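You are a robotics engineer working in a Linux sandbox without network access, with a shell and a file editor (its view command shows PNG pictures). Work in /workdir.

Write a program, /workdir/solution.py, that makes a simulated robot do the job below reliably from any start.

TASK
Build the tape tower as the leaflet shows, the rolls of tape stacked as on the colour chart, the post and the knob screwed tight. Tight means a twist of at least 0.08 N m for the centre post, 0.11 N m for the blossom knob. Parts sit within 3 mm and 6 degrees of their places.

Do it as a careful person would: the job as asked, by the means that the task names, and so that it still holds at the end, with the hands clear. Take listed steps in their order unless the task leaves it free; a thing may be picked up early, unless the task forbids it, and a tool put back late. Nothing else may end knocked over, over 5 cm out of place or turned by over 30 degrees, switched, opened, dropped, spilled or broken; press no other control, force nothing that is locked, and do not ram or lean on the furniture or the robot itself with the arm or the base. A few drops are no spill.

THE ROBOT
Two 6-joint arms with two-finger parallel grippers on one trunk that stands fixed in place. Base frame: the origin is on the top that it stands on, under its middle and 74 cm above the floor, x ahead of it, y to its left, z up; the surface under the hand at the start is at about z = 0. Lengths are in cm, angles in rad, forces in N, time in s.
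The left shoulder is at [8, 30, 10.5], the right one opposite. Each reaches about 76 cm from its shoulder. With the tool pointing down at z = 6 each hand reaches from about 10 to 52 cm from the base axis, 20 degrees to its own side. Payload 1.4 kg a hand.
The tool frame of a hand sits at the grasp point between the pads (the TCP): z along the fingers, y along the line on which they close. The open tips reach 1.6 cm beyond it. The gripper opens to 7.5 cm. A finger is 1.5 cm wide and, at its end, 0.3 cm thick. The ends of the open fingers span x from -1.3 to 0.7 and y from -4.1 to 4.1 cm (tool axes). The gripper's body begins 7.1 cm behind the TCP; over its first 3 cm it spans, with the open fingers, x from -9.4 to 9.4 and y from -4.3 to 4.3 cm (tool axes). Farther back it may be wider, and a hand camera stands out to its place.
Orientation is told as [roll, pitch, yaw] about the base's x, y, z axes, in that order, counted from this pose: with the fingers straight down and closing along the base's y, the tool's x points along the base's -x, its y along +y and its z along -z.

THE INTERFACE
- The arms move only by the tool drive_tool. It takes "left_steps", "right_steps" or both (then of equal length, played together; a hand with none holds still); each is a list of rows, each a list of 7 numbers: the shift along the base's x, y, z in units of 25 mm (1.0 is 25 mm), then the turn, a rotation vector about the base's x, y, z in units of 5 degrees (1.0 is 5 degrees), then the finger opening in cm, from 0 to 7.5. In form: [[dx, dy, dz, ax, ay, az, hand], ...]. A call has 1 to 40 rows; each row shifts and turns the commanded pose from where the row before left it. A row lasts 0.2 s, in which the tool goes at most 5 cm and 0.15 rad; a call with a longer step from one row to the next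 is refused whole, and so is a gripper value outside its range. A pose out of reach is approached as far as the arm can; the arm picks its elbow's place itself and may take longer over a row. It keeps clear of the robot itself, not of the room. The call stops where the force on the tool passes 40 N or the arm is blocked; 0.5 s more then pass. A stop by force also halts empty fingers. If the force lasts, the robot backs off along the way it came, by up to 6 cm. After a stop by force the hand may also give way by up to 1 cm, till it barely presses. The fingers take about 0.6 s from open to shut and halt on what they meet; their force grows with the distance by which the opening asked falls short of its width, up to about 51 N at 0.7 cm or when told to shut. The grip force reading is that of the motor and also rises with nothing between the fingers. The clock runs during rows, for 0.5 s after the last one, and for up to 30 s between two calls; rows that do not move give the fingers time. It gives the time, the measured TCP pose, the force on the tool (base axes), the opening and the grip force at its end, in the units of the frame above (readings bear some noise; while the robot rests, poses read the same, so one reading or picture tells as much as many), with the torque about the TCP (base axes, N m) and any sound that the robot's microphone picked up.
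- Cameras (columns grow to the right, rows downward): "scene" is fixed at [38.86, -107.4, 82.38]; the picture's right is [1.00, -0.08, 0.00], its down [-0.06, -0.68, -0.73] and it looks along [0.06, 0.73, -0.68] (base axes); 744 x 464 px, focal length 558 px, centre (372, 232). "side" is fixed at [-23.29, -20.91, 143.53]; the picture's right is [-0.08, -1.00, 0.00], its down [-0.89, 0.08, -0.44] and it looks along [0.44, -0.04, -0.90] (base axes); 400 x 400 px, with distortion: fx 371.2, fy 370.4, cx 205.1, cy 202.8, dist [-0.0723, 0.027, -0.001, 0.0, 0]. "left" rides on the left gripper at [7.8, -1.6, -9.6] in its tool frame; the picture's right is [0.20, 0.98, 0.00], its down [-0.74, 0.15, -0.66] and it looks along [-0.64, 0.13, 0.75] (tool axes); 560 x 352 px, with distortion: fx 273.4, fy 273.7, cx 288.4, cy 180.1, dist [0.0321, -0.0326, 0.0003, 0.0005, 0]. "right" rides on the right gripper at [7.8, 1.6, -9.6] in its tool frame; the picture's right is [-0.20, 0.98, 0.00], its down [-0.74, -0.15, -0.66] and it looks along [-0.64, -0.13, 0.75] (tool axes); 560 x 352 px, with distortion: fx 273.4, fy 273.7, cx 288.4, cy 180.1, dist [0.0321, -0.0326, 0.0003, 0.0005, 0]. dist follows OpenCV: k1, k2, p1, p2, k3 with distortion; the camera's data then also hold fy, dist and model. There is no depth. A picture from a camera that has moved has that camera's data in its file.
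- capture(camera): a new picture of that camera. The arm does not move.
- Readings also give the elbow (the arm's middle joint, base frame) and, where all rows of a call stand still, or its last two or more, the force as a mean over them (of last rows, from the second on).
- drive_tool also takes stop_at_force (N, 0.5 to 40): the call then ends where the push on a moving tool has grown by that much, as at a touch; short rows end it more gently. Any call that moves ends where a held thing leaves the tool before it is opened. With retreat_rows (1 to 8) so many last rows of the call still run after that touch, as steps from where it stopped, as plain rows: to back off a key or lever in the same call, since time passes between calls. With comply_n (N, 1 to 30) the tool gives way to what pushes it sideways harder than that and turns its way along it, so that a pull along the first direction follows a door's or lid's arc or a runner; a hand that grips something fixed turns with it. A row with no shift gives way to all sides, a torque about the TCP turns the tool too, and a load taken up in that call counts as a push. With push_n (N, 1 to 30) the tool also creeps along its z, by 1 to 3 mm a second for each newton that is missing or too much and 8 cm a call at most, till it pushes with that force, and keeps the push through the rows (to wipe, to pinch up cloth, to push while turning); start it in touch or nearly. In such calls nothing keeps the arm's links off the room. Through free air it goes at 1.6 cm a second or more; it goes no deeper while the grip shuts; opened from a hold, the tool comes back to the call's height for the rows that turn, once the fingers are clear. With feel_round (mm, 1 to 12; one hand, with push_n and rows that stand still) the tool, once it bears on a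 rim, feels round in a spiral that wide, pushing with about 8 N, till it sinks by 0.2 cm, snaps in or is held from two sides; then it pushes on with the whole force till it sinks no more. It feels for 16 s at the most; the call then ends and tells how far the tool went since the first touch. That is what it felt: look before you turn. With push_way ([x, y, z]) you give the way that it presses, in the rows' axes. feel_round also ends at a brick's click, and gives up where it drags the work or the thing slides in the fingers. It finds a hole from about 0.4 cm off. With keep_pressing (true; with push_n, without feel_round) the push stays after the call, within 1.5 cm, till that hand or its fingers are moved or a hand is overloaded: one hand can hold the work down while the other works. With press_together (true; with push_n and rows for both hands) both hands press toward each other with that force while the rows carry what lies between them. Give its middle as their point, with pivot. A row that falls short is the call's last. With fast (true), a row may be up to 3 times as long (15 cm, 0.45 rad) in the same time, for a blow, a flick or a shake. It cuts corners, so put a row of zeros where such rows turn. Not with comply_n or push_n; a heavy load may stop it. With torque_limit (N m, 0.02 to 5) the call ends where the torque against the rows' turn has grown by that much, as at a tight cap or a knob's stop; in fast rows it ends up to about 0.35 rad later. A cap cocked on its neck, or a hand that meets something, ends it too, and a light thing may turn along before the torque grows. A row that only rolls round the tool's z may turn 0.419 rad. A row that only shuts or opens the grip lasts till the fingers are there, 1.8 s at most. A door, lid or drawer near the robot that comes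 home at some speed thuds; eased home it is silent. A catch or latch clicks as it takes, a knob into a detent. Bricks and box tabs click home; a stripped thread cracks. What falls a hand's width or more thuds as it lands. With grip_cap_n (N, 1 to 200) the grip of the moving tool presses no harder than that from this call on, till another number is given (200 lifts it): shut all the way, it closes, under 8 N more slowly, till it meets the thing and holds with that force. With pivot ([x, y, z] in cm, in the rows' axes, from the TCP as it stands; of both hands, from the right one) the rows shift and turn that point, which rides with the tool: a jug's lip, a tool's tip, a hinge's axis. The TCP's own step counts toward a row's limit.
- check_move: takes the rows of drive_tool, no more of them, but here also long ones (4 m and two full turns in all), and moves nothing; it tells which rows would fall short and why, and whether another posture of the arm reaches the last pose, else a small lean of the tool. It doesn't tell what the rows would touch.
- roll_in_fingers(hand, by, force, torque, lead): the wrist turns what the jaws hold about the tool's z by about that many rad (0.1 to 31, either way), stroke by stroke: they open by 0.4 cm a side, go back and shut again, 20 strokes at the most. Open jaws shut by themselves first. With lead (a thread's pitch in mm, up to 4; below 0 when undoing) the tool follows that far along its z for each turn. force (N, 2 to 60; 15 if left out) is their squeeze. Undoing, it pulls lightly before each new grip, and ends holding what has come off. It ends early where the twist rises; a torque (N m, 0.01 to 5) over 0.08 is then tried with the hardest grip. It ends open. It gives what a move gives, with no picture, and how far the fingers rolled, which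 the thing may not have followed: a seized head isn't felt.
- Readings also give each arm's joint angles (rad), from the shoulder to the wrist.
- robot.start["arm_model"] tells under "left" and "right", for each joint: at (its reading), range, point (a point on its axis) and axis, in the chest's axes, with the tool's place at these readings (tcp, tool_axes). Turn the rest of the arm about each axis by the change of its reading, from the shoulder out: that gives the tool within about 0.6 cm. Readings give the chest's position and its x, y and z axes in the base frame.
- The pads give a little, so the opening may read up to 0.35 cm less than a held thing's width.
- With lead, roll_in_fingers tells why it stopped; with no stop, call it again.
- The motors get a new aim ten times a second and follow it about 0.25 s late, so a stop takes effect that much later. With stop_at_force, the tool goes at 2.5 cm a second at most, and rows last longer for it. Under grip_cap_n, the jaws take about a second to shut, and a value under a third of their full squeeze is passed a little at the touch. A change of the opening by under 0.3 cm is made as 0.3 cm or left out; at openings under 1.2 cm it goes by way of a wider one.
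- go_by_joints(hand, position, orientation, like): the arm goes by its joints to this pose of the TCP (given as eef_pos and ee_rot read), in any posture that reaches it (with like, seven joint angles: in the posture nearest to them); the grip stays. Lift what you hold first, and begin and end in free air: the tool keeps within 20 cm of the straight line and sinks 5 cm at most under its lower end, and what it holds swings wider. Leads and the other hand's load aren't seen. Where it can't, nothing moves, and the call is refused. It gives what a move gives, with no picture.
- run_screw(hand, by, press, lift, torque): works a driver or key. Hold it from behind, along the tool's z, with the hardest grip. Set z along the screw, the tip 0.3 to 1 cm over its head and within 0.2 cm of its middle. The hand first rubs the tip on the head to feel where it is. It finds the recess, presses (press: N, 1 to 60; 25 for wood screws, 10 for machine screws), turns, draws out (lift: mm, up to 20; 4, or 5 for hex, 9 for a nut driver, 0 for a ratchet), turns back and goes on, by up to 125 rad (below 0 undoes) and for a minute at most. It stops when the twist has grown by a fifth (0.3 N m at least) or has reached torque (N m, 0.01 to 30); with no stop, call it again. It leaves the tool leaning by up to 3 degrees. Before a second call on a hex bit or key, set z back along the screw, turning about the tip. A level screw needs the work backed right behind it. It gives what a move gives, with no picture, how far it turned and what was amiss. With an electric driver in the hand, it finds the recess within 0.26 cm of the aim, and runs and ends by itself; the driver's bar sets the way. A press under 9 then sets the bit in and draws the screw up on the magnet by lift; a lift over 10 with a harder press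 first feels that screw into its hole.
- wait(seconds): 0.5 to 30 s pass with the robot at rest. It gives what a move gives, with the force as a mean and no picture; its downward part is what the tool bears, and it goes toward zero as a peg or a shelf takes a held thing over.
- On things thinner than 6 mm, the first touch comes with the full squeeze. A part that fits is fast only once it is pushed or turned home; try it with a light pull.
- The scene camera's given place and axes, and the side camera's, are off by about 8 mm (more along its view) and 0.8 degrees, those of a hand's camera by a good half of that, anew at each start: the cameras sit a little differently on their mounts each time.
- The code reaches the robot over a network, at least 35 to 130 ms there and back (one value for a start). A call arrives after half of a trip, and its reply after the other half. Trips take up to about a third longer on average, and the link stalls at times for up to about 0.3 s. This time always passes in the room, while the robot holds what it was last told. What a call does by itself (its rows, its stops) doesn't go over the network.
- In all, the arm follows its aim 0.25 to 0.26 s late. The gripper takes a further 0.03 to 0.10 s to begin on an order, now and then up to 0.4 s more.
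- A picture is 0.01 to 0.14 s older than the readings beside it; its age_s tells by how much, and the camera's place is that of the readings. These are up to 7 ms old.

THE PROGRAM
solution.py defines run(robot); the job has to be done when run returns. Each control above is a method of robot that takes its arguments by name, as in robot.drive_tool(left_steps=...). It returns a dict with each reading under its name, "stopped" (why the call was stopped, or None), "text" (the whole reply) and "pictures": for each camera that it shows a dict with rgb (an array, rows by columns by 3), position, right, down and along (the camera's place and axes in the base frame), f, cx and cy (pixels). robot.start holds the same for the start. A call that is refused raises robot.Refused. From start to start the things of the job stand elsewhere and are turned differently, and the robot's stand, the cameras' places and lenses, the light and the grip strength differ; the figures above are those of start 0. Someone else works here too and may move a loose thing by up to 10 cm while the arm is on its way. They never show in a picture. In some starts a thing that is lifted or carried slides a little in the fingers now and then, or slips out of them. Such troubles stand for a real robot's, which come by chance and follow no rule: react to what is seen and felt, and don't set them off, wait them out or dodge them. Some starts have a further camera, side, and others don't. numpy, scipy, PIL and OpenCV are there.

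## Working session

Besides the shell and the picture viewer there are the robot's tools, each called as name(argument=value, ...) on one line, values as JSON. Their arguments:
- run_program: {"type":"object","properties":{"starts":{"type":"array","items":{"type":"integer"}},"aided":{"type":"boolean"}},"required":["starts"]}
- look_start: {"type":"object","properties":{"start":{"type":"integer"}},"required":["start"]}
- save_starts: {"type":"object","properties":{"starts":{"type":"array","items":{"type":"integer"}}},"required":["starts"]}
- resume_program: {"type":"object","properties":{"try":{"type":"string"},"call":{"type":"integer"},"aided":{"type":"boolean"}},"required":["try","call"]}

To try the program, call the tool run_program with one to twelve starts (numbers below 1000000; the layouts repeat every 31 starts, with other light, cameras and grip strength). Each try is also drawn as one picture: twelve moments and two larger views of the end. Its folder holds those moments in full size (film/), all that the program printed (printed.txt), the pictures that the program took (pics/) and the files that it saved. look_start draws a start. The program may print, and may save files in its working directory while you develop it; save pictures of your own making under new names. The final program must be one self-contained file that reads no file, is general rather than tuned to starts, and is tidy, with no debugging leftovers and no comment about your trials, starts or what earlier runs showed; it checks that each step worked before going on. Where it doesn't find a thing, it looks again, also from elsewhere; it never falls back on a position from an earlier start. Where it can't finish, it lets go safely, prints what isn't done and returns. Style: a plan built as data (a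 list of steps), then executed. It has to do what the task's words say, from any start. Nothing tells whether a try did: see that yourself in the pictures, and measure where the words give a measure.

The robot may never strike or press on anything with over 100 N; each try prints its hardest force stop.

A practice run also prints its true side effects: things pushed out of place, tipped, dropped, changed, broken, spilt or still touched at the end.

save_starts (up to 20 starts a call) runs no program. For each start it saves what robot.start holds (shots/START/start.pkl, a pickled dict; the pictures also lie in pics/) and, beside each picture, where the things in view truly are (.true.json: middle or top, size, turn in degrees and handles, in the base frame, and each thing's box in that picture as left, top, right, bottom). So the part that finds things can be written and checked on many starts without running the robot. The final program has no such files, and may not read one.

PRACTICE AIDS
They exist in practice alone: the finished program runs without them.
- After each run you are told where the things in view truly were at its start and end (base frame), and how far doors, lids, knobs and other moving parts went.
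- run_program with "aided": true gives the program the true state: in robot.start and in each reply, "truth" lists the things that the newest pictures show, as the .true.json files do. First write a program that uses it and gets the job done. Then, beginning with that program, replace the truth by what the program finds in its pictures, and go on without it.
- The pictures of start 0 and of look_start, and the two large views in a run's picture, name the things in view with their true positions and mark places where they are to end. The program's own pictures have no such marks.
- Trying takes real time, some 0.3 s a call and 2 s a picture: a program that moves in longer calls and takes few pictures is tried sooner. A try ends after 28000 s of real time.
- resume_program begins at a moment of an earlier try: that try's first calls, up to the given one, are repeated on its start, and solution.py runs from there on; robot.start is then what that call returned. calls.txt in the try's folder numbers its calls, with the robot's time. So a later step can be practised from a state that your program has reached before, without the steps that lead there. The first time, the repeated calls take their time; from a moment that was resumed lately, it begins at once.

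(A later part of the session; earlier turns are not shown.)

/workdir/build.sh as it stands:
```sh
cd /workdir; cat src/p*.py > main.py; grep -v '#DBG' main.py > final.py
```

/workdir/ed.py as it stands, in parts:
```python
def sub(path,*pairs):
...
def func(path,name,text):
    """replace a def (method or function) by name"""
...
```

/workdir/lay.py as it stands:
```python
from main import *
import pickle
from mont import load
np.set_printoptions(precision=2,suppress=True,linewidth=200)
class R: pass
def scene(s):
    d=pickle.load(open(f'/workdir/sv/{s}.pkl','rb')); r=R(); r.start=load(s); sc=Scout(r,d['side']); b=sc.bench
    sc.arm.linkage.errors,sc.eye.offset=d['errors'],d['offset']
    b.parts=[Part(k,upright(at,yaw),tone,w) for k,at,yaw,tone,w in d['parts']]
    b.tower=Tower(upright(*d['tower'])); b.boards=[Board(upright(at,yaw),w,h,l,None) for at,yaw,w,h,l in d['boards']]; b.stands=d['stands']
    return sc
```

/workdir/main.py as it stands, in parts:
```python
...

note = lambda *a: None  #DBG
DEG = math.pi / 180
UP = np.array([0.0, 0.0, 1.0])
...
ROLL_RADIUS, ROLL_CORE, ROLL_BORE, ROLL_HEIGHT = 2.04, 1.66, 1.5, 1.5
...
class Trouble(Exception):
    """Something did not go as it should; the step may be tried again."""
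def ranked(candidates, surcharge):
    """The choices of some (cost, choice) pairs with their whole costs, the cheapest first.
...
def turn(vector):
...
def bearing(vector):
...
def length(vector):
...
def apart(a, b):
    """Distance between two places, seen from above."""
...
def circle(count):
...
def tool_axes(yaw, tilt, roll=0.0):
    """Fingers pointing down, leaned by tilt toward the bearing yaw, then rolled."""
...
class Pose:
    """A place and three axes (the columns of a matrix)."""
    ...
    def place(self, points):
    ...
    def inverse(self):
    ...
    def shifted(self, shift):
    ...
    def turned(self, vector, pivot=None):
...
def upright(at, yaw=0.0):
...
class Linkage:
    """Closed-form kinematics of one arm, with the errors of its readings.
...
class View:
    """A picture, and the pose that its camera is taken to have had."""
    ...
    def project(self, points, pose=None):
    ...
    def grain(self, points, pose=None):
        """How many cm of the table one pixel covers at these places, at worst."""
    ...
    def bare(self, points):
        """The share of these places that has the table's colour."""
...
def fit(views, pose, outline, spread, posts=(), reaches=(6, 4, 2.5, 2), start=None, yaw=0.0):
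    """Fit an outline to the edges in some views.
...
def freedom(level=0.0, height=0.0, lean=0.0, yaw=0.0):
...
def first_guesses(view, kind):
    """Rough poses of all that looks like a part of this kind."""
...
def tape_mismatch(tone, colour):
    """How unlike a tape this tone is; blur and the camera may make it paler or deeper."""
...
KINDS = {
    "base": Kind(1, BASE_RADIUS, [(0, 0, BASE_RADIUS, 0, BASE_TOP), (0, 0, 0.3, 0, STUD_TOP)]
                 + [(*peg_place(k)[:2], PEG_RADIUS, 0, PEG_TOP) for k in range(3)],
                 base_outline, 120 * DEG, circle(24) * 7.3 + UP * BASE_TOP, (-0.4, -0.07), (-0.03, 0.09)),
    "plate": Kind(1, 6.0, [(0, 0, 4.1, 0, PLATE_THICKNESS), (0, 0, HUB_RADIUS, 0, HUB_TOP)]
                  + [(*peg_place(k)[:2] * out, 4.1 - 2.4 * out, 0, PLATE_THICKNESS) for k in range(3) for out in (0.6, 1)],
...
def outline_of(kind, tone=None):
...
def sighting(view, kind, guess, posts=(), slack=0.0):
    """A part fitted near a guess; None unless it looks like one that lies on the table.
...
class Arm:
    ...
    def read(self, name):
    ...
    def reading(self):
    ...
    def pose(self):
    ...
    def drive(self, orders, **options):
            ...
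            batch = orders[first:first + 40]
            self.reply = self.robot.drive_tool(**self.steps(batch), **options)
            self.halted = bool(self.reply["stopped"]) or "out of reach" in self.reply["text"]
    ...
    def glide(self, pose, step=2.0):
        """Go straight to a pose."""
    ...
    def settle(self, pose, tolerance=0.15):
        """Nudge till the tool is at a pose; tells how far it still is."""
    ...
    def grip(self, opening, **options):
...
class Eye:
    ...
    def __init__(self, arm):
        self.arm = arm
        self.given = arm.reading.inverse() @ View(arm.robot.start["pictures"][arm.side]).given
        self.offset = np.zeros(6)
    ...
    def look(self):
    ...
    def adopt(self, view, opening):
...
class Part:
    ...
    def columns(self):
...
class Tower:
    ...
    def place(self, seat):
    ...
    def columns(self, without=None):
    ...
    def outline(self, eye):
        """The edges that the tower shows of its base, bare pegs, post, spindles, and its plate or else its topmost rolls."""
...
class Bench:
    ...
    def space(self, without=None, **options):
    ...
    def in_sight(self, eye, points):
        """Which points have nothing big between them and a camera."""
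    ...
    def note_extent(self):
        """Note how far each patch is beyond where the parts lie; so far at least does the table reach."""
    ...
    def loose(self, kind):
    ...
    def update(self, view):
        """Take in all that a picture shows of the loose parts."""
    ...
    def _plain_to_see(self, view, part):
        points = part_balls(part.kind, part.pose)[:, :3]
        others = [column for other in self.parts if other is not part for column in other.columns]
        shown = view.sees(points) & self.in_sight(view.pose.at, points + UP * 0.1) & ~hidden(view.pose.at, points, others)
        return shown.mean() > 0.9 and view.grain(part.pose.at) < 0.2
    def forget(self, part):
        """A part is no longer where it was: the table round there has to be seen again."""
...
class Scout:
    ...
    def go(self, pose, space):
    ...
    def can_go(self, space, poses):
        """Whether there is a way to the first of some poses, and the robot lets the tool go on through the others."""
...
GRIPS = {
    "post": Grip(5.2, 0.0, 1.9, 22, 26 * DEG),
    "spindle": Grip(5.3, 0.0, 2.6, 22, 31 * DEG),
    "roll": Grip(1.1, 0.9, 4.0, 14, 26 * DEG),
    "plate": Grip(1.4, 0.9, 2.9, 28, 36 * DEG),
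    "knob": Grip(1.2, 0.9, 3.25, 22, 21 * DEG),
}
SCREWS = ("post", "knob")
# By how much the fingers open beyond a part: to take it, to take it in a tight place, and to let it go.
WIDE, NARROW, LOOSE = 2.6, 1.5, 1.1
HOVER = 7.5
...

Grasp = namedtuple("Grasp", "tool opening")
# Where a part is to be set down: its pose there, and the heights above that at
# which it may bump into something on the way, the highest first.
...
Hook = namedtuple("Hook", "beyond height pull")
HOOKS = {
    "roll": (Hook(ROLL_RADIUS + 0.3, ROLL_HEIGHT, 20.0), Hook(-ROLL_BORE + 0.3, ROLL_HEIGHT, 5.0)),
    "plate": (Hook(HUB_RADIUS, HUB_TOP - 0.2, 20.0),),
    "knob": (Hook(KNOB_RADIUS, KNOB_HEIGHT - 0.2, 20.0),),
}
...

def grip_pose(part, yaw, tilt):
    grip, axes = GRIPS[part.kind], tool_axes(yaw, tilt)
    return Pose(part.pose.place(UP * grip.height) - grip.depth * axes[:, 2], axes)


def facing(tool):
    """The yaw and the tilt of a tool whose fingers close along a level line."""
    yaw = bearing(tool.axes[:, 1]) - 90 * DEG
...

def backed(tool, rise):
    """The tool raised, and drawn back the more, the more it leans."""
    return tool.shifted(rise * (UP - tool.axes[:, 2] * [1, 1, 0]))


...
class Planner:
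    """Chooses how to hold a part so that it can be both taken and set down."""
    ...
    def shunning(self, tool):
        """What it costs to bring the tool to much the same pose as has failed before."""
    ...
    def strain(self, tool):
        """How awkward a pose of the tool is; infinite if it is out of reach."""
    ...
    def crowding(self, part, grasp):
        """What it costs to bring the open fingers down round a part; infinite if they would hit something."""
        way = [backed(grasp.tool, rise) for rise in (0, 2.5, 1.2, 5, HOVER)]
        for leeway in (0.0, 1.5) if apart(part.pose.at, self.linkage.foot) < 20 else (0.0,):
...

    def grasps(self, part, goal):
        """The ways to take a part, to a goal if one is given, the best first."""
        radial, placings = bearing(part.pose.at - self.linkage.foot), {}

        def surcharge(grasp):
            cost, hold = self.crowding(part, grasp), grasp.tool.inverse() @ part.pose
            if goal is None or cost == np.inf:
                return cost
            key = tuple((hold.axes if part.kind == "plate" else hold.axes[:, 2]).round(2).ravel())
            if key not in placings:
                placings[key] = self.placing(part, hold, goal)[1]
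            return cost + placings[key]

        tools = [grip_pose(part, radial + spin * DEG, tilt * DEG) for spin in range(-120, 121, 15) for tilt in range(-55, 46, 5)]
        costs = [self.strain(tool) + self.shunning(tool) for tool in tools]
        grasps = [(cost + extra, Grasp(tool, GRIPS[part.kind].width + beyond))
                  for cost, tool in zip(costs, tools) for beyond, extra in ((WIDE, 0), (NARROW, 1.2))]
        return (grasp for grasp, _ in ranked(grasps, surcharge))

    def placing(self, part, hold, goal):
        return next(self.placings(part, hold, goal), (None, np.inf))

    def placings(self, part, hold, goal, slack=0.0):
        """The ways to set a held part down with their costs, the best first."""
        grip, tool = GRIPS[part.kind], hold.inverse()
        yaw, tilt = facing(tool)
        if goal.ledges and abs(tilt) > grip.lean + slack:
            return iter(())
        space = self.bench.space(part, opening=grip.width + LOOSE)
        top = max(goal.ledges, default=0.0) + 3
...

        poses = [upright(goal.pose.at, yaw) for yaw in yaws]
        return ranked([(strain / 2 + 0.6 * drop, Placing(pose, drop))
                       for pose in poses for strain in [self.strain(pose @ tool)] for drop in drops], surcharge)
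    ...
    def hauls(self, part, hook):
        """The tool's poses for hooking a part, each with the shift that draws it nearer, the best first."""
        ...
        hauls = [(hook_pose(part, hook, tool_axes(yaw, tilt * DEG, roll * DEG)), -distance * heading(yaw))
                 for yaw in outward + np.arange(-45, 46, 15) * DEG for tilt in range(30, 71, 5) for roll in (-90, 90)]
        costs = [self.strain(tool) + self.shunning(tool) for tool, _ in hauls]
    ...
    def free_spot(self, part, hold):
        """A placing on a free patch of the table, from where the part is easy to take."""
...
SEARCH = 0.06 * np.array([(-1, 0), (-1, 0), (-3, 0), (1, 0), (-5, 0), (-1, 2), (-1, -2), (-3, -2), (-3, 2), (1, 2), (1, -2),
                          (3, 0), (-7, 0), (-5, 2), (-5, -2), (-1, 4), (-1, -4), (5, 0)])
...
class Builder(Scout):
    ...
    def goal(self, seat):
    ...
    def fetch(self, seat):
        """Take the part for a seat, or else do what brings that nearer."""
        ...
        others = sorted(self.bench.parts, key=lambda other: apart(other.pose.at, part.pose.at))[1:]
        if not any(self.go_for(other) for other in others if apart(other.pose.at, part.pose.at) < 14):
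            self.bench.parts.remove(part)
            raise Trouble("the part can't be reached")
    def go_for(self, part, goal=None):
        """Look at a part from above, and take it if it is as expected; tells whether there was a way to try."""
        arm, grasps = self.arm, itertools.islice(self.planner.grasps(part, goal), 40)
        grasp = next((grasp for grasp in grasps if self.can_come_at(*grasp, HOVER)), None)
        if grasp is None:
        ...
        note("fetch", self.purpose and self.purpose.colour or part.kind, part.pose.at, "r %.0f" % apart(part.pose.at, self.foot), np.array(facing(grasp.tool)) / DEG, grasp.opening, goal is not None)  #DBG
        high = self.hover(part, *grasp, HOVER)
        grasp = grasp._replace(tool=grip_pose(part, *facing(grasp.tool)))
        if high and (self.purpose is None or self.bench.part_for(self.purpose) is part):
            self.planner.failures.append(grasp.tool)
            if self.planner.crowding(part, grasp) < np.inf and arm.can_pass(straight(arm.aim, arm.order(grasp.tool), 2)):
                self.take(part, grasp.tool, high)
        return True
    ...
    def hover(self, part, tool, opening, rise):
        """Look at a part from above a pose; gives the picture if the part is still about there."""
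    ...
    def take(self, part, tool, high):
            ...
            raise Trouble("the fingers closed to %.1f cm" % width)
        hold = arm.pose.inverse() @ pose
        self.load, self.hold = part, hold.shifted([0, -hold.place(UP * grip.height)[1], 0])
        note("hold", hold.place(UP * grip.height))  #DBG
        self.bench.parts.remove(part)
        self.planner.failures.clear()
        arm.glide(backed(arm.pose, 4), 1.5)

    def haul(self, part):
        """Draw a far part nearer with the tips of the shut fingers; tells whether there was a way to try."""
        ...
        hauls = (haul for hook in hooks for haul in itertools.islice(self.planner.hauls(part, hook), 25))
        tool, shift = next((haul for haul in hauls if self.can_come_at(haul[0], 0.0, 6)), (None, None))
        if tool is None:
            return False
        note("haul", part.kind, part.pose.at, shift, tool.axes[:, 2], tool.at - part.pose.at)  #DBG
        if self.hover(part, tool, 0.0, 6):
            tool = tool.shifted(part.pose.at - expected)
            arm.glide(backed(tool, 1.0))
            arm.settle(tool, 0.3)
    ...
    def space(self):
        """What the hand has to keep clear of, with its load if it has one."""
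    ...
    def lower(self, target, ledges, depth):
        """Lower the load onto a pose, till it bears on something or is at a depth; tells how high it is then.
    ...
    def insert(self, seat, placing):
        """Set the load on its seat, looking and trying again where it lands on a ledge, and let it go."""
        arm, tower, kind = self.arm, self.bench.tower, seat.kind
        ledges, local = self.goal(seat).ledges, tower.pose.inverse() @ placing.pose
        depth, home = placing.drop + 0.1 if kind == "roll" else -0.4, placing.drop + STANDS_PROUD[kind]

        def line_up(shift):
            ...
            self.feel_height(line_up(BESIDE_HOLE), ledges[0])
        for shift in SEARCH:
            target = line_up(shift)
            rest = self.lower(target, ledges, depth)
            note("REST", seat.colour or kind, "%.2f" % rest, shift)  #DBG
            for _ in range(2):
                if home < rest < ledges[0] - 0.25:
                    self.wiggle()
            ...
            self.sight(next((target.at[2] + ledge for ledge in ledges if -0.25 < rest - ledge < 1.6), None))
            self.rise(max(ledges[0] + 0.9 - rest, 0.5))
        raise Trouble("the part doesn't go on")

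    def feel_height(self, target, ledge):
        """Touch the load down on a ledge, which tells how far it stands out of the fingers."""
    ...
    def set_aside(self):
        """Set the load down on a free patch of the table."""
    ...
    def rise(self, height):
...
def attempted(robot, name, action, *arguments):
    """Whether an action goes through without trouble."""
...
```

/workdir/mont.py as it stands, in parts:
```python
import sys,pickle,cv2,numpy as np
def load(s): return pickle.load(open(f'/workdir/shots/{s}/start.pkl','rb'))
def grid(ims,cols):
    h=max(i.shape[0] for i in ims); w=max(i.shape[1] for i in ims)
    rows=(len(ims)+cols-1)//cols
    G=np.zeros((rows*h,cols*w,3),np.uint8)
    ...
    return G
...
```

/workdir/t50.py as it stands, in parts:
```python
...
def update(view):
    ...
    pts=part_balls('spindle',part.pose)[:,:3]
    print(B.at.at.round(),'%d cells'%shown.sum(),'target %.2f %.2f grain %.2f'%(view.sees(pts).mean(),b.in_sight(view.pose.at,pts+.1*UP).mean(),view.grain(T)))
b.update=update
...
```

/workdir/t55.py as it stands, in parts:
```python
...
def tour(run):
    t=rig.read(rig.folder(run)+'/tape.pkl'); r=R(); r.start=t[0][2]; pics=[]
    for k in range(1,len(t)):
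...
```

```bash
cd /workdir; export OMP_NUM_THREADS=1 OPENBLAS_NUM_THREADS=1; cat > /tmp/e.py <<'E'
from ed import *
sub('p7','''SCREWS = ("post", "knob")
''','''SCREWS, TALL = ("post", "knob"), ("post", "spindle")
# Leaning farther than this, the hand would have its camera on the table when a tall part stands there.
STEEPEST = 63 * DEG
''','''def facing(tool):
''','''def pinch_pose(part, axes):
    """The tool with its very tips round a tall part."""
    return Pose(part.pose.place(UP * GRIPS[part.kind].height) - 1.0 * axes[:, 2], axes)


def facing(tool):
''','''        costs = [self.strain(tool) + self.shunning(tool) for tool in tools]
        grasps = [(cost + extra''','''        costs = [self.strain(tool) + self.shunning(tool) for tool in tools]
        if goal is None and part.kind in TALL:
            for spin, tilt, roll in itertools.product((-8, 0, 8), range(50, 81, 3), range(-48, 49, 8)):
                tools.append(pinch_pose(part, tool_axes(radial + spin * DEG, tilt * DEG, roll * DEG)))
                costs.append(self.strain(tools[-1]) + self.shunning(tools[-1]) + 5 + abs(roll) / 15)
        grasps = [(cost + extra''',
'''        poses = [upright(goal.pose.at, yaw) for yaw in yaws]
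''','''        leaning = Pose(axes=turn(tool.axes[:, 1] * max(0.0, tilt - STEEPEST)))
        poses = [upright(goal.pose.at, yaw) @ leaning for yaw in yaws]
''','for tilt in range(30, 71, 5) for roll in (-90, 90)]','for tilt in (*range(30, 66, 5), 67, 69) for roll in (-90, 90)]',
'Hook(-ROLL_BORE + 0.3, ROLL_HEIGHT, 5.0)','Hook(-ROLL_BORE + 0.3, ROLL_HEIGHT, 4.0)')
sub('p8','''        if not any(self.go_for(other) for other in others if apart(other.pose.at, part.pose.at) < 14):
''','''        if not any(self.go_for(other) or self.haul(other) for other in others if apart(other.pose.at, part.pose.at) < 14):
''','''        high = self.hover(part, *grasp, HOVER)
        grasp = grasp._replace(tool=grip_pose(part, *facing(grasp.tool)))
''','''        expected = part.pose.at
        high = self.hover(part, *grasp, HOVER)
        grasp = grasp._replace(tool=grasp.tool.shifted(part.pose.at - expected))
''','''        hold = arm.pose.inverse() @ pose
        self.load, self.hold = part, hold.shifted([0, -hold.place(UP * grip.height)[1], 0])
''','''        hold = arm.pose.inverse() @ pose
        if abs(hold.axes[1, 2]) > 0.1:
            across = np.cross([0, 1, 0], hold.axes[:, 2])
            hold = hold.turned(across / length(across) * math.asin(hold.axes[1, 2]), hold.place(UP * grip.height))
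        self.load, self.hold = part, hold.shifted([0, -hold.place(UP * grip.height)[1], 0])
''','''        if self.hover(part, tool, 0.0, 6):
            tool = tool.shifted(part.pose.at - expected)
            arm.glide''','''        shown = self.hover(part, tool, 0.0, 6)
        tool = tool.shifted(part.pose.at - expected)
        if shown and self.planner.strain(tool) < np.inf:
            arm.glide''','''        for shift in SEARCH:
            target = line_up(shift)
            rest = self.lower(target, ledges, depth)
''','''        for shift in SEARCH:
            target = line_up(shift)
            if kind in TALL and abs(self.hold.inverse().at[2] - GRIPS[kind].height) > 0.6:
                return self.set_aside()
            rest = self.lower(target, ledges, depth)
''','''            self.rise(max(ledges[0] + 0.9 - rest, 0.5))
        raise''','''            self.rise(max(ledges[0] + 0.9 - rest, 0.5))
            if kind in TALL and rest < ledges[0] - 0.25:
                return self.set_aside()
        raise''','''        """Set the load on its seat, looking and trying again where it lands on a ledge, and let it go."""
''','''        """Set the load on its seat, looking and trying again where it lands on a ledge, and let it go.

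        A tall part that has slid in the fingers, or binds, is set aside for a new grip.
        """
''')
E
PYTHONPATH=/workdir:$PYTHONPATH python3 /tmp/e.py; sh build.sh; cat > t58.py <<'E'
from lay import *
import time
for s,kind,at in ((9,'spindle',[82.6,37.1,0]),(18,'roll',[82.4,35,0])):
    sc=scene(s); b=sc.bench; P=Planner(b); b.note_extent(); b.parts.remove(b.loose('post')[0])
    part=min(b.loose(kind),key=lambda p:apart(p.pose.at,at)); part.pose=upright(at)
    if s==9:
        y=min(b.loose('roll'),key=lambda p:apart(p.pose.at,at))
        for p in ([75.7,38.4,0],[64,37,0]):
            y.pose=upright(p); t=time.time()
            G=list(itertools.islice(P.grasps(part,None),3)); print(p,[(round(math.acos(-g.tool.axes[2,2])/DEG),round(math.asin(g.tool.axes[2,1])/DEG),g.opening) for g in G],time.time()-t)
        hold=G[0].tool.inverse()@part.pose; across=np.cross([0,1,0],hold.axes[:,2]); hold=hold.turned(across/length(across)*math.asin(hold.axes[1,2]),hold.place(UP*5.3)); print(hold.axes[:,2],np.array(facing(hold.inverse()))/DEG)
        b.parts.remove(part); t=time.time(); pl=P.free_spot(part,hold); print(pl and (pl.pose.at,pl.pose.lean/DEG,np.array(facing(pl.pose@hold.inverse()))/DEG),time.time()-t)
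    else:
        for q in b.loose('spindle'): b.parts.remove(q)
        print([(round(math.acos(-t.axes[2,2])/DEG),sh) for t,sh in itertools.islice(P.hauls(part,HOOKS['roll'][1]),3)])
E
python3 t58.py
```

```text
[75.7, 38.4, 0] [(77, -39, 5.2), (77, -39, 5.2), (77, -46, 5.2)] 0.11525487899780273
[64, 37, 0] [(77, -39, 5.2), (77, -39, 5.2), (77, -46, 5.2)] 0.12760066986083984
[-0.96 -0.   -0.29] [23.99 73.23]
(array([57., 33.,  0.]), 10.228400282275127, array([-11.63,  63.  ])) 0.033579111099243164
[(69, array([-3.92,  0.78, -0.  ])), (67, array([-3.92,  0.78, -0.  ])), (67, array([-3.99, -0.26, -0.  ]))]
```

run_program(starts=[40,49])

```text
start 40: the program ran to its end; ended at 963 s after 715 calls; force stops 0; side effects: none; picture: runs/043_start40/film.png
truly, at the start (base frame, cm): wooden spindle middle [37.0, 34.9, 3.8], turned 93.0 degrees; wooden spindle middle [59.3, 14.7, 3.8], turned -105.0 degrees; wooden spindle middle [82.6, 37.1, 3.8], turned -7.0 degrees; red tape roll middle [57.6, 59.0, 0.8], turned -37.0 degrees; orange tape roll middle [19.5, 6.2, 0.8], turned 124.0 degrees; yellow tape roll middle [75.7, 38.4, 0.8], turned -40.0 degrees; white tape roll middle [2.7, 17.4, 0.8], turned 111.0 degrees; blue tape roll middle [48.7, 10.1, 0.8], turned -4.0 degrees; teal tape roll middle [51.6, 34.9, 0.8], turned -48.0 degrees; green tape roll middle [14.1, 13.8, 0.8], turned 69.0 degrees; grey tape roll middle [42.0, 45.0, 0.8], turned 64.0 degrees; black tape roll middle [55.0, 26.2, 0.8], turned 41.0 degrees; brown tape roll middle [24.8, 33.6, 0.8], turned -131.0 degrees; purple tape roll middle [24.1, 17.4, 0.8], turned 161.0 degrees; pink tape roll middle [44.6, 2.2, 0.8], turned -145.0 degrees; pink top plate middle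 [32.1, -2.6, 1.0], turned 48.0 degrees
truly, at the end (base frame, cm): wooden spindle middle [46.3, 23.2, 5.8], turned 72.0 degrees; wooden spindle middle [40.4, 17.3, 5.8], turned -80.0 degrees; wooden spindle middle [85.1, 43.4, 1.4], turned 100.0 degrees; red tape roll middle [57.6, 59.0, 0.8], turned -37.0 degrees; orange tape roll middle [19.5, 6.2, 0.8], turned 124.0 degrees; yellow tape roll middle [69.2, 35.8, 0.8], turned -40.0 degrees; white tape roll middle [2.7, 17.4, 0.8], turned 111.0 degrees; blue tape roll middle [48.7, 10.1, 0.8], turned -4.0 degrees; teal tape roll middle [51.6, 34.9, 0.8], turned -48.0 degrees; green tape roll middle [14.1, 13.8, 0.8], turned 69.0 degrees; grey tape roll middle [42.0, 45.0, 0.8], turned 64.0 degrees; black tape roll middle [55.0, 26.2, 0.8], turned 41.0 degrees; brown tape roll middle [24.8, 33.6, 0.8], turned -131.0 degrees; purple tape roll middle [24.1, 17.4, 0.8], turned 161.0 degrees; pink tape roll middle [44.6, 2.2, 0.8], turned -145.0 degrees; pink top plate middle [32.1, -2.6, 1.0], turned 48.0 degrees
Trouble while trying to set a spindle on the front peg: the part doesn't get there
Trouble while trying to set a spindle on the front peg: the part can't be reached
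Trouble while trying to set a spindle on the front peg: the fingers closed to 0.0 cm
Trouble while trying to set a spindle on the front peg: the part can't be reached
Trouble while trying to set a spindle on the front peg: the part is nowhere to be seen
Trouble while trying to set a spindle on the front peg: the part can't be reached
Not done: set a spindle on the front peg
Not done: stack the red roll at the back left
Not done: stack the orange roll at the back left
Not done: stack the yellow roll at the back left
Not done: stack the white roll at the back left
Not done: stack the blue roll at the back right
Not done: stack the teal roll at the back right
Not done: stack the green roll at the back right
Not done: stack the grey roll at the back right
Not done: stack the black roll at the front
Not done: stack the brown roll at the front
Not done: stack the purple roll at the front
Not done: stack the pink roll at the front
Not done: put the top plate on
Not done: set the blossom knob on the post
Not done: screw the blossom knob tight
Not done: take the hand clear

start 49: the program ran to its end; ended at 876 s after 845 calls; force stops 0; side effects: none; picture: runs/043_start49/film.png
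truly, at the start (base frame, cm): wooden spindle middle [64.4, 26.9, 3.8], turned -119.0 degrees; wooden spindle middle [44.4, 35.4, 3.8], turned -36.0 degrees; wooden spindle middle [72.0, 35.5, 3.8], turned 101.0 degrees; red tape roll middle [63.5, 39.4, 0.8], turned -50.0 degrees; orange tape roll middle [49.7, 7.5, 0.8], turned -144.0 degrees; yellow tape roll middle [82.4, 35.0, 0.8], turned 162.0 degrees; white tape roll middle [54.2, 28.1, 0.8], turned 22.0 degrees; blue tape roll middle [27.9, 39.0, 0.8], turned -150.0 degrees; teal tape roll middle [45.9, 43.5, 0.8], turned 52.0 degrees; green tape roll middle [18.3, 24.4, 0.8], turned -2.0 degrees; grey tape roll middle [63.1, 54.1, 0.8], turned -93.0 degrees; black tape roll middle [59.4, 20.8, 0.8], turned -116.0 degrees; brown tape roll middle [20.9, 10.9, 0.8], turned -129.0 degrees; purple tape roll middle [33.3, 48.2, 0.8], turned -1.0 degrees; pink tape roll middle [31.8, -7.8, 0.8], turned 55.0 degrees; pink top plate middle [23.3, -1.4, 1.0], turned 45.0 degrees
truly, at the end (base frame, cm): wooden spindle middle [40.4, 17.3, 5.8], turned -123.0 degrees; wooden spindle middle [46.4, 23.2, 5.8], turned -53.0 degrees; wooden spindle middle [38.3, 25.3, 5.8], turned 70.0 degrees; red tape roll middle [46.2, 23.1, 2.8], turned -52.0 degrees; orange tape roll middle [46.4, 23.2, 4.3], turned -127.0 degrees; yellow tape roll middle [82.4, 35.0, 0.8], turned 162.0 degrees; white tape roll middle [54.2, 28.1, 0.8], turned 22.0 degrees; blue tape roll middle [27.9, 39.0, 0.8], turned -150.0 degrees; teal tape roll middle [45.9, 43.5, 0.8], turned 52.0 degrees; green tape roll middle [18.3, 24.4, 0.8], turned -2.0 degrees; grey tape roll middle [63.1, 54.1, 0.8], turned -93.0 degrees; black tape roll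 middle [59.4, 20.8, 0.8], turned -116.0 degrees; brown tape roll middle [20.9, 10.9, 0.8], turned -129.0 degrees; purple tape roll middle [33.3, 48.2, 0.8], turned -1.0 degrees; pink tape roll middle [31.8, -7.8, 0.8], turned 55.0 degrees; pink top plate middle [23.3, -1.4, 1.0], turned 45.0 degrees
Trouble while trying to stack the yellow roll at the back left: the part doesn't get there
Trouble while trying to stack the yellow roll at the back left: the part doesn't get there
Trouble while trying to stack the yellow roll at the back left: the part doesn't get there
Trouble while trying to stack the yellow roll at the back left: the part doesn't get there
Trouble while trying to stack the yellow roll at the back left: the part doesn't get there
Trouble while trying to stack the yellow roll at the back left: the part doesn't get there
Not done: stack the yellow roll at the back left
Not done: stack the white roll at the back left
Not done: stack the blue roll at the back right
Not done: stack the teal roll at the back right
Not done: stack the green roll at the back right
Not done: stack the grey roll at the back right
Not done: stack the black roll at the front
Not done: stack the brown roll at the front
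Not done: stack the purple roll at the front
Not done: stack the pink roll at the front
Not done: put the top plate on
Not done: set the blossom knob on the post
Not done: screw the blossom knob tight
Not done: take the hand clear
```

```bash
cd /workdir; W=150 sh nt.sh 43.40 | sed -n '/DONE set a spindle on the back right/,$p' | grep -v drag > /tmp/n1; head -12 /tmp/n1; echo ...; grep -B14 -A3 "fingers closed" /tmp/n1; echo;  W=150 sh nt.sh 43.49 | sed -n '/DONE stack the orange/,$p' | head -16
```

```text
265 DONE set a spindle on the back right peg
266 fetch spindle [80.51 36.49 .] r 75 [21.22 70.82] 5.2 False
268 hover False [. . .]
269 fetch spindle [80.51 36.49 .] r 75 [-20.48 67.05] 5.2 False
271 hover False [. . .]
272 fetch spindle [80.51 36.49 .] r 75 [35.56 66.37] 5.2 False
274 hover True [-.02 -.11 -.13]
277 near [-.02 -.05 -.04] .38 38 [.18 -.12 .05] .08 4
279 fetch spindle [80.5 36.38 -.13] r 75 [21.14 70.82] 5.2 False
281 hover False [. . .]
282 fetch spindle [80.5 36.38 -.13] r 75 [-20.56 67.05] 5.2 False
284 hover False [. . .]
...
499 hover False [. . .]
500 fetch spindle [80.41 36.56 -.16] r 75 [35.62 66.37] 5.2 False
502 hover True [.01 .07 -.02]
505 near [-.06 .05 .03] .41 42 [.09 -.05 .05] .08 4
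507 fetch spindle [80.43 36.63 -.18] r 75 [21.33 70.82] 5.2 False
509 hover False [. . .]
510 fetch spindle [80.43 36.63 -.18] r 75 [-20.37 67.05] 5.2 False
512 hover False [. . .]
513 fetch spindle [80.43 36.63 -.18] r 75 [35.67 66.37] 5.2 False
515 hover True [.01 . .]
518 near [-.01 -.02 .03] .47 49 [.01 .01 .02] .10 5
520 fetch spindle [80.44 36.63 -.18] r 75 [21.33 70.82] 5.2 False
522 hover True [0 -.02 -.01]
525 near [.99 .11 .04] .48 40 [.01 -.01 .] .62 32
530 TROUBLE set a spindle on the front peg the fingers closed to .0 cm
535 overlook [39.51 21.62 -.03] 14.7 .81 175
536 fetch spindle [80.44 36.61 -.19] r 75 [-20.38 67.05] 5.2 False
538 hover False [. . .]

381 DONE stack the orange roll at the back left
382 haul roll [77.5 34.53 0] [-3.99 -.25 0] [.82 .05 -.57] [-1.35 -.39 2.04]
384 hover False [. . .]
385 haul roll [77.5 34.53 0] [-3.79 -1.28 0] [.82 .28 -.5] [-1.44 -.17 2.03]
387 hover False [. . .]
388 haul roll [77.5 34.53 0] [-3.79 -1.28 0] [.82 .28 -.5] [-1.44 -.17 2.03]
390 hover False [. . .]
391 haul roll [77.5 34.53 0] [-3.92 .79 0] [.89 -.18 -.42] [-1.49 -.01 2.01]
393 hover False [. . .]
394 haul roll [77.5 34.53 0] [-3.92 .79 0] [.89 -.18 -.42] [-1.49 -.01 2.01]
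396 hover False [. . .]
397 haul roll [77.5 34.53 0] [-3.92 .79 0] [.89 -.18 -.42] [-1.49 -.01 2.01]
399 hover False [. . .]
400 haul roll [77.5 34.53 0] [-3.92 .79 0] [.89 -.18 -.42] [-1.49 -.01 2.01]
402 hover False [. . .]
403 haul roll [77.5 34.53 0] [-3.92 .79 0] [.89 -.18 -.42] [-1.49 -.01 2.01]
```

```bash
cd /workdir; export OMP_NUM_THREADS=1 OPENBLAS_NUM_THREADS=1; cat > t59.py <<'E'
# t59 run kind x y calls... : views with the outline at the true place (green) 
import rp,rig,sys,pickle; from main import *
from mont import save,grid
run,kind=sys.argv[1:3]; T=upright([float(sys.argv[3]),float(sys.argv[4]),0]); calls=list(map(int,sys.argv[5:]))
B=rp.at(run,min(calls)-1); t=rig.read(rig.folder(run)+'/tape.pkl'); ims=[]; V=[]
print(B.arm.linkage.errors/Linkage.ERROR_SPREAD)
for n in calls:
    w=next(t[k][2] for k in range(n,0,-1) if 'time' in t[k][2] and t[k][0]=='drive_tool')
    v=B.eye.adopt(View(t[n][2]['pictures'][B.arm.side]),w[B.arm.side+'_width']); V.append(v); im=v.rgb.astype(np.uint8).copy()
    for p in v.project(T.place(KINDS[kind].outline(T.inverse().place(v.pose.at)).points)): cv2.circle(im,tuple(p.round().astype(int).tolist()),1,(0,255,0),-1)
    G=[g for g in first_guesses(v,kind) if apart(g.at,T.at)<9]
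    print(n,'cam',v.pose.at,'ang',(v.angles/DEG).round(),'grain %.2f'%v.grain(T.at),[(g.at[:2],bool(sighting(v,kind,g)),round(v.bare(g.at+np.concatenate([circle(24)*(KINDS[kind].radius+o) for o in (1.4,2.2)])),2)) for g in G])
    cv2.putText(im,str(n),(4,14),0,.5,(255,0,0)); ims.append(im)
save(sys.argv[1]+'.png',grid(ims,3))
E
python3 t59.py 43.40 spindle 82.6 37.1 268 271 274 277 522 525 > /tmp/o1 2>&1 & python3 t59.py 43.49 roll 82.4 35.0 384 387 393 > /tmp/o2 2>&1; wait; cat /tmp/o1 /tmp/o2; python3 -c "
import cv2,numpy as np
cv2.imwrite('v/a.png',np.vstack([cv2.imread('v/43.40.png'),cv2.imread('v/43.49.png')]))"
```

```text
[ 0.15 -0.16  1.64  0.48  0.33  0.3   0.29  0.85  0.12 -0.34 -1.24]
268 cam [61.9  26.99  9.59] ang [  3.  44.  55.   5. -11. -28.] grain 0.24 [(array([84.8, 38.9]), False, np.float64(0.72))]
271 cam [60.46 41.74 10.08] ang [ 5. 45. 52. 10.  6. 42.] grain 0.22 [(array([83.3, 35.9]), False, np.float64(0.06))]
274 cam [63.42 24.63 12.46] ang [  5.  45.  54.   8.  -9. -52.] grain 0.20 [(array([79.7, 35.9]), True, np.float64(0.7)), (array([84.8, 39.2]), False, np.float64(0.62)), (array([88.4, 41. ]), False, np.float64(0.54))]
277 cam [68.02 25.71  7.65] ang [  6.  60.  37.  10.  -9. -52.] grain 0.19 [(array([81.5, 36.8]), True, np.float64(0.77)), (array([86.3, 40.4]), False, np.float64(0.56))]
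522 cam [61.88 27.3   8.48] ang [  4.  45.  56.   4. -10. -29.] grain 0.26 [(array([82.7, 37.4]), False, np.float64(0.72)), (array([86.9, 39.2]), False, np.float64(0.46))]
525 cam [66.4  27.92  4.35] ang [  4.  59.  39.   5. -10. -29.] grain 0.31 [(array([81.8, 36.8]), True, np.float64(0.79))]
[ 0.65 -0.18  0.82 -0.1  -0.72  0.05  0.34  0.44 -0.05 -0.62 -0.55]
384 cam [64.57 26.2  14.94] ang [  8.  47.  56.  19.   4. -84.] grain 0.15 [(array([81.44, 35.24]), True, np.float64(0.88)), (array([78.78, 33.84]), False, np.float64(0.83))]
387 cam [60.36 37.02 11.7 ] ang [ -6.  51.  53.  16. -21.  79.] grain 0.20 [(array([81.58, 35.1 ]), True, np.float64(0.92)), (array([78.36, 35.24]), False, np.float64(0.81))]
393 cam [61.3  30.03 12.86] ang [ 14.  50.  60.   4.  23. -76.] grain 0.18 [(array([81.44, 35.24]), True, np.float64(0.85)), (array([78.36, 34.4 ]), False, np.float64(0.79))]
```

View /workdir/v/a.png

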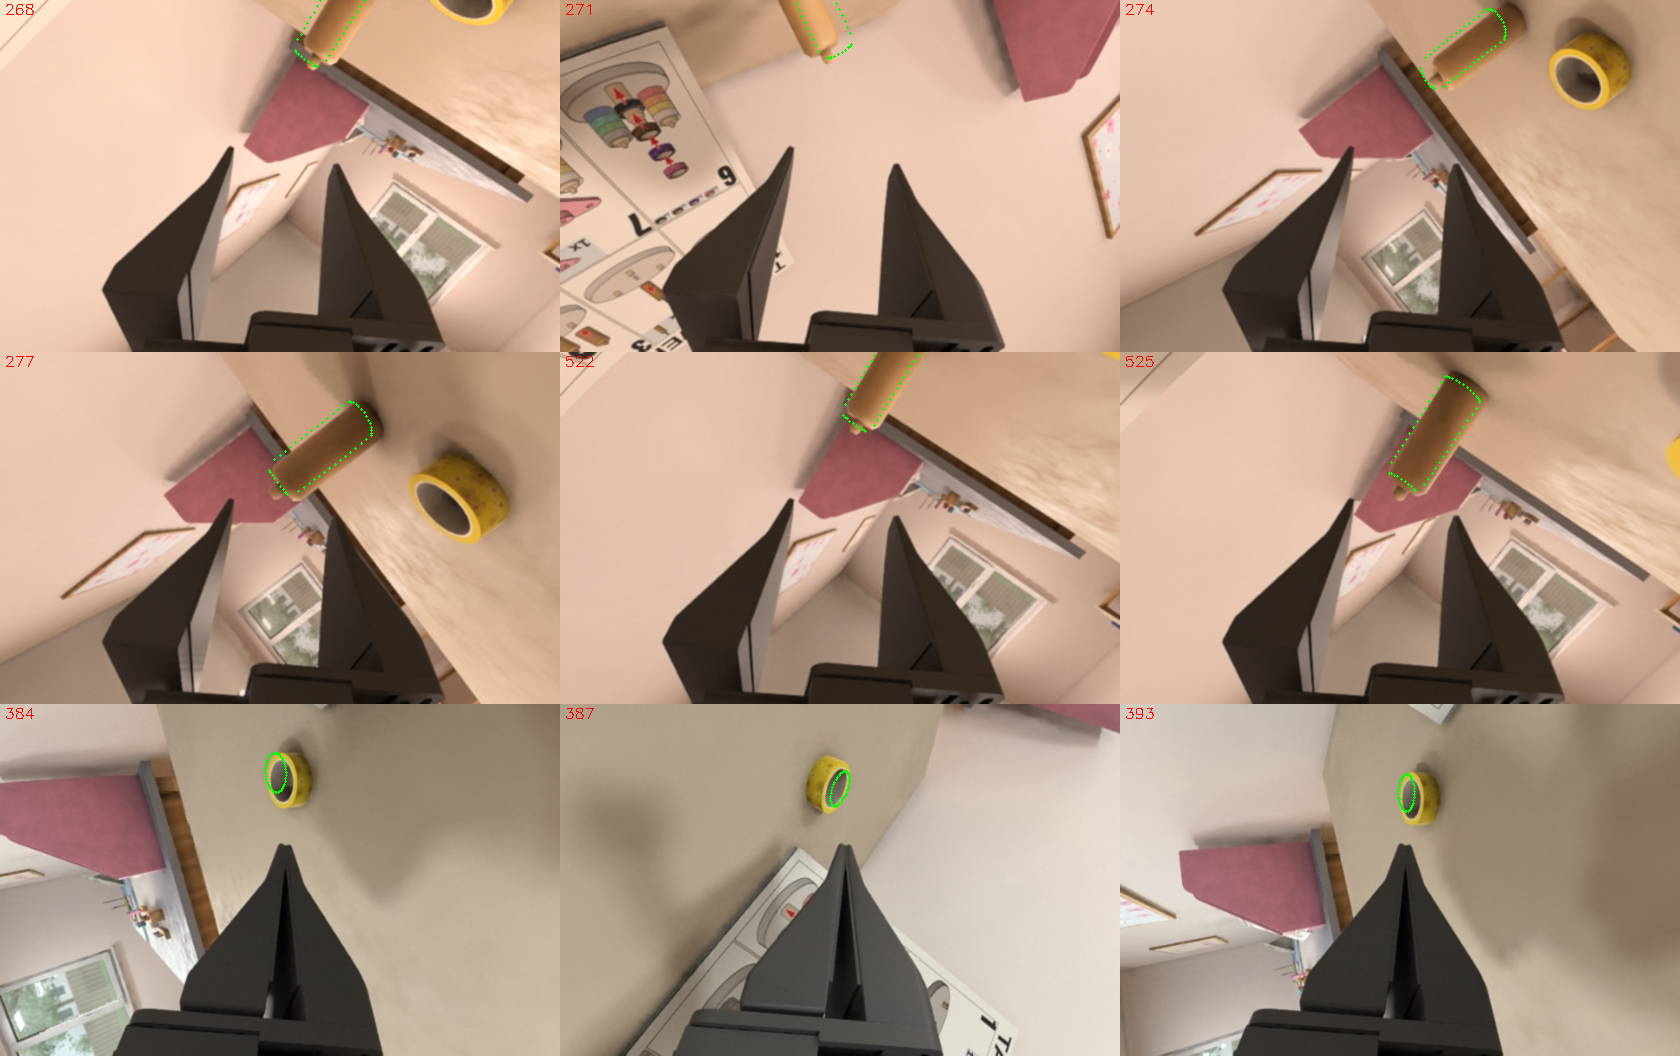

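```bash
cd /workdir; export OMP_NUM_THREADS=1 OPENBLAS_NUM_THREADS=1; sh tr.sh 43.40 523 530 | cut -c1-260; cat > t60.py <<'E'
import rp,rig,sys; from main import *
B=rp.at('43.49',384); b=B.bench; v=B.eye.latest
print([(p.pose.at.round(1),p.tone,round(p.weight),p.doubts,round(tape_mismatch(p.tone,'yellow'),2)) for p in b.loose('roll') if p.pose.at[0]>70],[(x.pose.at,x.pose.yaw/DEG) for x in b.boards])
print(b.in_sight(v.pose.at,np.array([[77.5,34.5,1],[81.4,35.2,1]])))
E
python3 t60.py & cat > t61.py <<'E'
import rp,rig,sys; from main import *
B=rp.at('43.40',528); a=B.arm; print('true',a.pose.at,'pinch pt',a.pose.place([0,0,1]),'angles',a.angles/DEG,'z',a.pose.axes[:,2],'y',a.pose.axes[:,1],'aim',a.aim.at,'read',a.reading.at)
E
python3 t61.py; wait
```

```text
523 check_move l=n6 d[6.91 1.58 -7.47] r[0.1 -0.0 0.0] w5.2
524 n4 d[4.6 1.05 -4.98] r[0.1 -0.0 0.0] w5.2 -> t682.6 [78.05 35.94 10.69] F[-10.6 -1.1 -0.3] T[-0.02 -0.07 0.01] w5.21/0.0
525 cap #near [0.99 0.11 0.04] 0.48 40 [ 0.01 -0.01  0.  ] 0.62 32
526 n4 d[2.94 0.56 -2.03] r[0.0 -0.0 0.0] w5.2 -> t684.2 [81.19 36.51 8.61] F[-6.0 -0.1 0.4] T[-0.01 -0.07 -0.03] w5.21/0.0
527 n1 d[0.3 0.42 -0.35] r[0.5 -1.6 0.1] w5.2 -> t685.0 [81.48 36.89 8.23] F[-6.4 -0.6 1.2] T[0.02 -0.04 -0.03] w5.21/0.0
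528 n3 d[0.0 0.0 0.0] r[0.0 0.0 0.0] w0.0 grip_cap_n=22 -> t688.7 [81.52 36.95 8.22] F[-1.5 -0.3 0.6] T[-0.03 0.05 0.05] w0.0/25.0
529 n3 d[0.0 0.0 0.0] r[0.0 0.0 0.0] w5.2 -> t690.3 [81.54 36.99 8.23] F[1.3 -0.3 1.1] T[-0.03 0.14 0.02] w5.23/0.1
530 n6 d[-6.85 -1.94 7.41] r[-0.6 1.6 -0.1] w5.2 -> t692.2 [74.64 35.44 15.2] F[8.1 1.6 0.6] T[0.01 -0.06 0.01] w5.23/0.1
[(array([77.5, 34.5, -0. ]), array([-0.14,  0.23, -0.12]), 50, 0, 0.3), (array([81.1, 35. ,  0.3]), array([ 0.05,  0.68, -0.33]), 3473, 0, 0.1)] [(array([65.76, 15.5 ,  0.03]), -46.49797132819067), (array([ 34.28, -19.39,   0.03]), -30.89797132819068), (array([77.46,  3.17,  0.03]), -46.49797132819067)]
[ True  True]
Trouble while trying to set a spindle on the front peg: the part doesn't get there
Trouble while trying to set a spindle on the front peg: the part can't be reached
true [80.53 36.52  5.44] pinch pt [81.47 36.74  5.15] angles [  4.77  77.85   9.86  14.3   -9.17 -27.56] z [ 0.93  0.21 -0.29] y [-0.32  0.87 -0.38] aim [81.5  37.27  8.27] read [81.52 36.95  8.22]
```

```bash
cd /workdir; export OMP_NUM_THREADS=1 OPENBLAS_NUM_THREADS=1; cat > /tmp/e.py <<'E'
from ed import *
sub('p5','''        others = [column for other in self.parts if other is not part for column in other.columns]
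''','''        others = [column for other in self.parts for column in other.columns
                  if apart(other.pose.at, part.pose.at) > KINDS[other.kind].radius + KINDS[part.kind].radius]
''')
sub('p7','''Grasp = namedtuple("Grasp", "tool opening")
''','''''','''def ranked_dummy''' if 0 else '''def backed(tool, rise):
    """The tool raised, and drawn back the more, the more it leans."""
    return tool.shifted(rise * (UP - tool.axes[:, 2] * [1, 1, 0]))
''','''def backed(tool, distance, climb=1.0):
    """The tool raised, and drawn back the more, the more it leans."""
    return tool.shifted(distance * (climb * UP - tool.axes[:, 2] * [1, 1, 0]))


class Grasp(namedtuple("Grasp", "tool opening climb", defaults=(1.0,))):
    """The tool's pose at a part, the fingers' opening, and how steep the way there is."""

    def backed(self, distance):
        return backed(self.tool, distance, self.climb)

    def shifted(self, shift):
        return self._replace(tool=self.tool.shifted(shift))
''','way = [backed(grasp.tool, rise) for rise in (0, 2.5, 1.2, 5, HOVER)]','way = [grasp.backed(distance) for distance in (0, 2.5, 1.2, 5, HOVER)]',
'''def pinch_pose(part, axes):
    """The tool with its very tips round a tall part."""
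    return Pose(part.pose.place(UP * GRIPS[part.kind].height) - 1.0 * axes[:, 2], axes)


''','','''def grip_pose(part, yaw, tilt):
    grip, axes = GRIPS[part.kind], tool_axes(yaw, tilt)
    return Pose(part.pose.place(UP * grip.height) - grip.depth * axes[:, 2], axes)
''','''def grip_pose(part, yaw, tilt, roll=0.0, short=0.0):
    """The tool with its pads round a part, or so far short of that."""
    grip, axes = GRIPS[part.kind], tool_axes(yaw, tilt, roll)
    return Pose(part.pose.place(UP * grip.height) - (grip.depth + short) * axes[:, 2], axes)
''')
func('p7','grasps','''
    def grasps(self, part, goal):
        """The ways to take a part, to a goal if one is given, the best first."""
        radial, width, placings = bearing(part.pose.at - self.linkage.foot), GRIPS[part.kind].width, {}

        def surcharge(grasp):
            cost, hold = self.crowding(part, grasp), grasp.tool.inverse() @ part.pose
            if goal is None or cost == np.inf:
                return cost
            key = tuple((hold.axes if part.kind == "plate" else hold.axes[:, 2]).round(2).ravel())
            if key not in placings:
                placings[key] = self.placing(part, hold, goal)[1]
            return cost + placings[key]

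        tools = [grip_pose(part, radial + spin * DEG, tilt * DEG) for spin in range(-120, 121, 15) for tilt in range(-55, 46, 5)]
        grasps = [(cost + extra, Grasp(tool, width + beyond)) for tool in tools for cost in [self.strain(tool) + self.shunning(tool)]
                  for beyond, extra in ((WIDE, 0), (NARROW, 1.2))]
        if goal is None and part.kind in TALL:
            grasps += self.pinches(part)
        return (grasp for grasp, _ in ranked(grasps, surcharge))

    def pinches(self, part):
        """Grasps at full stretch for a tall part, with their costs. Rolling the hand lifts its camera off the table."""
        radial = bearing(part.pose.at - self.linkage.foot)
        for spin, tilt, roll, short in itertools.product((-8, 0, 8), range(50, 81, 3), range(-48, 49, 8), (0.2, 0.6, 1.0)):
            tool = grip_pose(part, radial + spin * DEG, tilt * DEG, roll * DEG, short)
            yield (self.strain(tool) + self.shunning(tool) + 5 + abs(roll) / 15 + 3 * short ** 2,
                   Grasp(tool, GRIPS[part.kind].width + WIDE + abs(roll) / 25, 0.4))
''')
sub('p8','if self.can_come_at(*grasp, HOVER)), None)','if self.can_come_at(grasp, HOVER)), None)',
'''        high = self.hover(part, *grasp, HOVER)
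        grasp = grasp._replace(tool=grasp.tool.shifted(part.pose.at - expected))
''','''        high = self.hover(part, grasp, HOVER)
        grasp = grasp.shifted(part.pose.at - expected)
''','self.take(part, grasp.tool, high)','self.take(part, grasp, high)',
'''        tool, shift = next((haul for haul in hauls if self.can_come_at(haul[0], 0.0, 6)), (None, None))
''','''        tool, shift = next((haul for haul in hauls if self.can_come_at(Grasp(haul[0], 0.0), 6)), (None, None))
''','shown = self.hover(part, tool, 0.0, 6)','shown = self.hover(part, Grasp(tool, 0.0), 6)')
func('p8','can_come_at','''
    def can_come_at(self, grasp, distance):
        self.arm.opening = grasp.opening
        return self.can_go(self.space(), [grasp.backed(distance * share) for share in (1, 0.5, 0)])
''')
func('p8','hover','''
    def hover(self, part, grasp, distance):
        """Look at a part from a distance before a grasp; gives the picture if the part is still about there."""
        expected, self.arm.opening = part.pose, grasp.opening
        self.go(grasp.backed(distance), self.space())
        view = self.eye.look()
        self.bench.update(view)
        note("hover", part.view is view, part.pose.at - expected.at)  #DBG
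        if part.view is not view:
            self.planner.failures.append(grasp.tool)
            part.doubts += 1
            if part.doubts >= 4:
                self.bench.forget(part)
        return view if part.view is view and apart(part.pose.at, expected.at) < 2 else None
''')
func('p8','take','''
    def take(self, part, grasp, high):
        arm, grip = self.arm, GRIPS[part.kind]
        arm.glide(grasp.backed(2.5))
        pose = self.close_look(part, high)
        if pose is None:
            return arm.glide(grasp.backed(HOVER))
        grasp = grasp.shifted(pose.at - part.pose.at)
        arm.glide(grasp.backed(0.4), 1.2)
        arm.settle(grasp.tool, 0.2)
        PEEK(self)  #DBG
        width = arm.grip(0, grip_cap_n=grip.force)
        PEEK(self)  #DBG
        if abs(width - grip.width) > 0.45:
            arm.grip(grasp.opening)
            arm.glide(grasp.backed(HOVER))
            raise Trouble("the fingers closed to %.1f cm" % width)
        hold = arm.pose.inverse() @ pose
        if abs(hold.axes[1, 2]) > 0.1:
            across = np.cross([0, 1, 0], hold.axes[:, 2])
            hold = hold.turned(across / length(across) * math.asin(hold.axes[1, 2]), hold.place(UP * grip.height))
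        self.load, self.hold = part, hold.shifted([0, -hold.place(UP * grip.height)[1], 0])
        note("hold", hold.place(UP * grip.height))  #DBG
        self.bench.parts.remove(part)
        self.planner.failures.clear()
        arm.glide(backed(arm.pose, 4), 1.5)
        PEEK(self)  #DBG

    def close_look(self, part, high):
        """A part's pose by a picture from right before it and one from farther off; None if it doesn't show well."""
        low, outline, posts = self.eye.look(), outline_of(part.kind, part.tone), self.bench.columns(part)
        found = fit([high, low], part.pose, outline, freedom(1, 0.3, yaw=0.2 if KINDS[part.kind].period else 0), posts)
        check = fit([low], found.pose, outline, freedom(0.5, 0.1), posts, (3, 2))
        note("near", found.pose.at - part.pose.at, "%.2f %d" % found[1:], check.pose.at - found.pose.at, "%.2f %d" % check[1:])  #DBG
        if check.share < 0.4:
            check = fit([low], part.pose, outline, freedom(1, 0.5, yaw=0.2 if KINDS[part.kind].period else 0), posts, (20, 12, 6, 3, 2))
            note("near2", check.pose.at - part.pose.at, "%.2f %d" % check[1:])  #DBG
        return check.pose if check.share >= 0.4 and apart(check.pose.at, part.pose.at) < 1.2 else None
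''')
sub('p1','''note = lambda *a: None  #DBG
''','''note = PEEK = lambda *a: None  #DBG
''')
E
PYTHONPATH=/workdir:$PYTHONPATH python3 /tmp/e.py; sh build.sh; python3 t58.py; cat > hook.py <<'E'
import main
from main import *
def hook(b,plan,r):
    main.PEEK=lambda s:(s.eye.look(),r.note('PEEK',s.arm.pose.at,s.arm.angles/DEG))
    seat=plan[0].seat; r.note('seat',seat)
    for _ in range(7):
        if not attempted(b.arm.robot,'fetch',b.fetch,seat): return []
        if b.load: break
    if b.load: b.set_aside(); b.eye.look(); b.fetch(seat)
    return []
E
echo '["43.40",266]' > resume.json
```

```text
[75.7, 38.4, 0] [(77, -46, 7.12), (77, -39, 6.800000000000001), (77, -39, 6.800000000000001)] 0.11609649658203125
[64, 37, 0] [(80, -47, 7.12), (80, -47, 7.12), (77, -46, 7.12)] 0.09729337692260742
[-0.97 -0.   -0.25] [24.21 75.24]
(array([57., 33.,  0.]), 12.237221004299428, array([ 3.37, 63.  ])) 0.02252364158630371
[(69, array([-3.92,  0.78, -0.  ])), (67, array([-3.92,  0.78, -0.  ])), (67, array([-3.99, -0.26, -0.  ]))]
```

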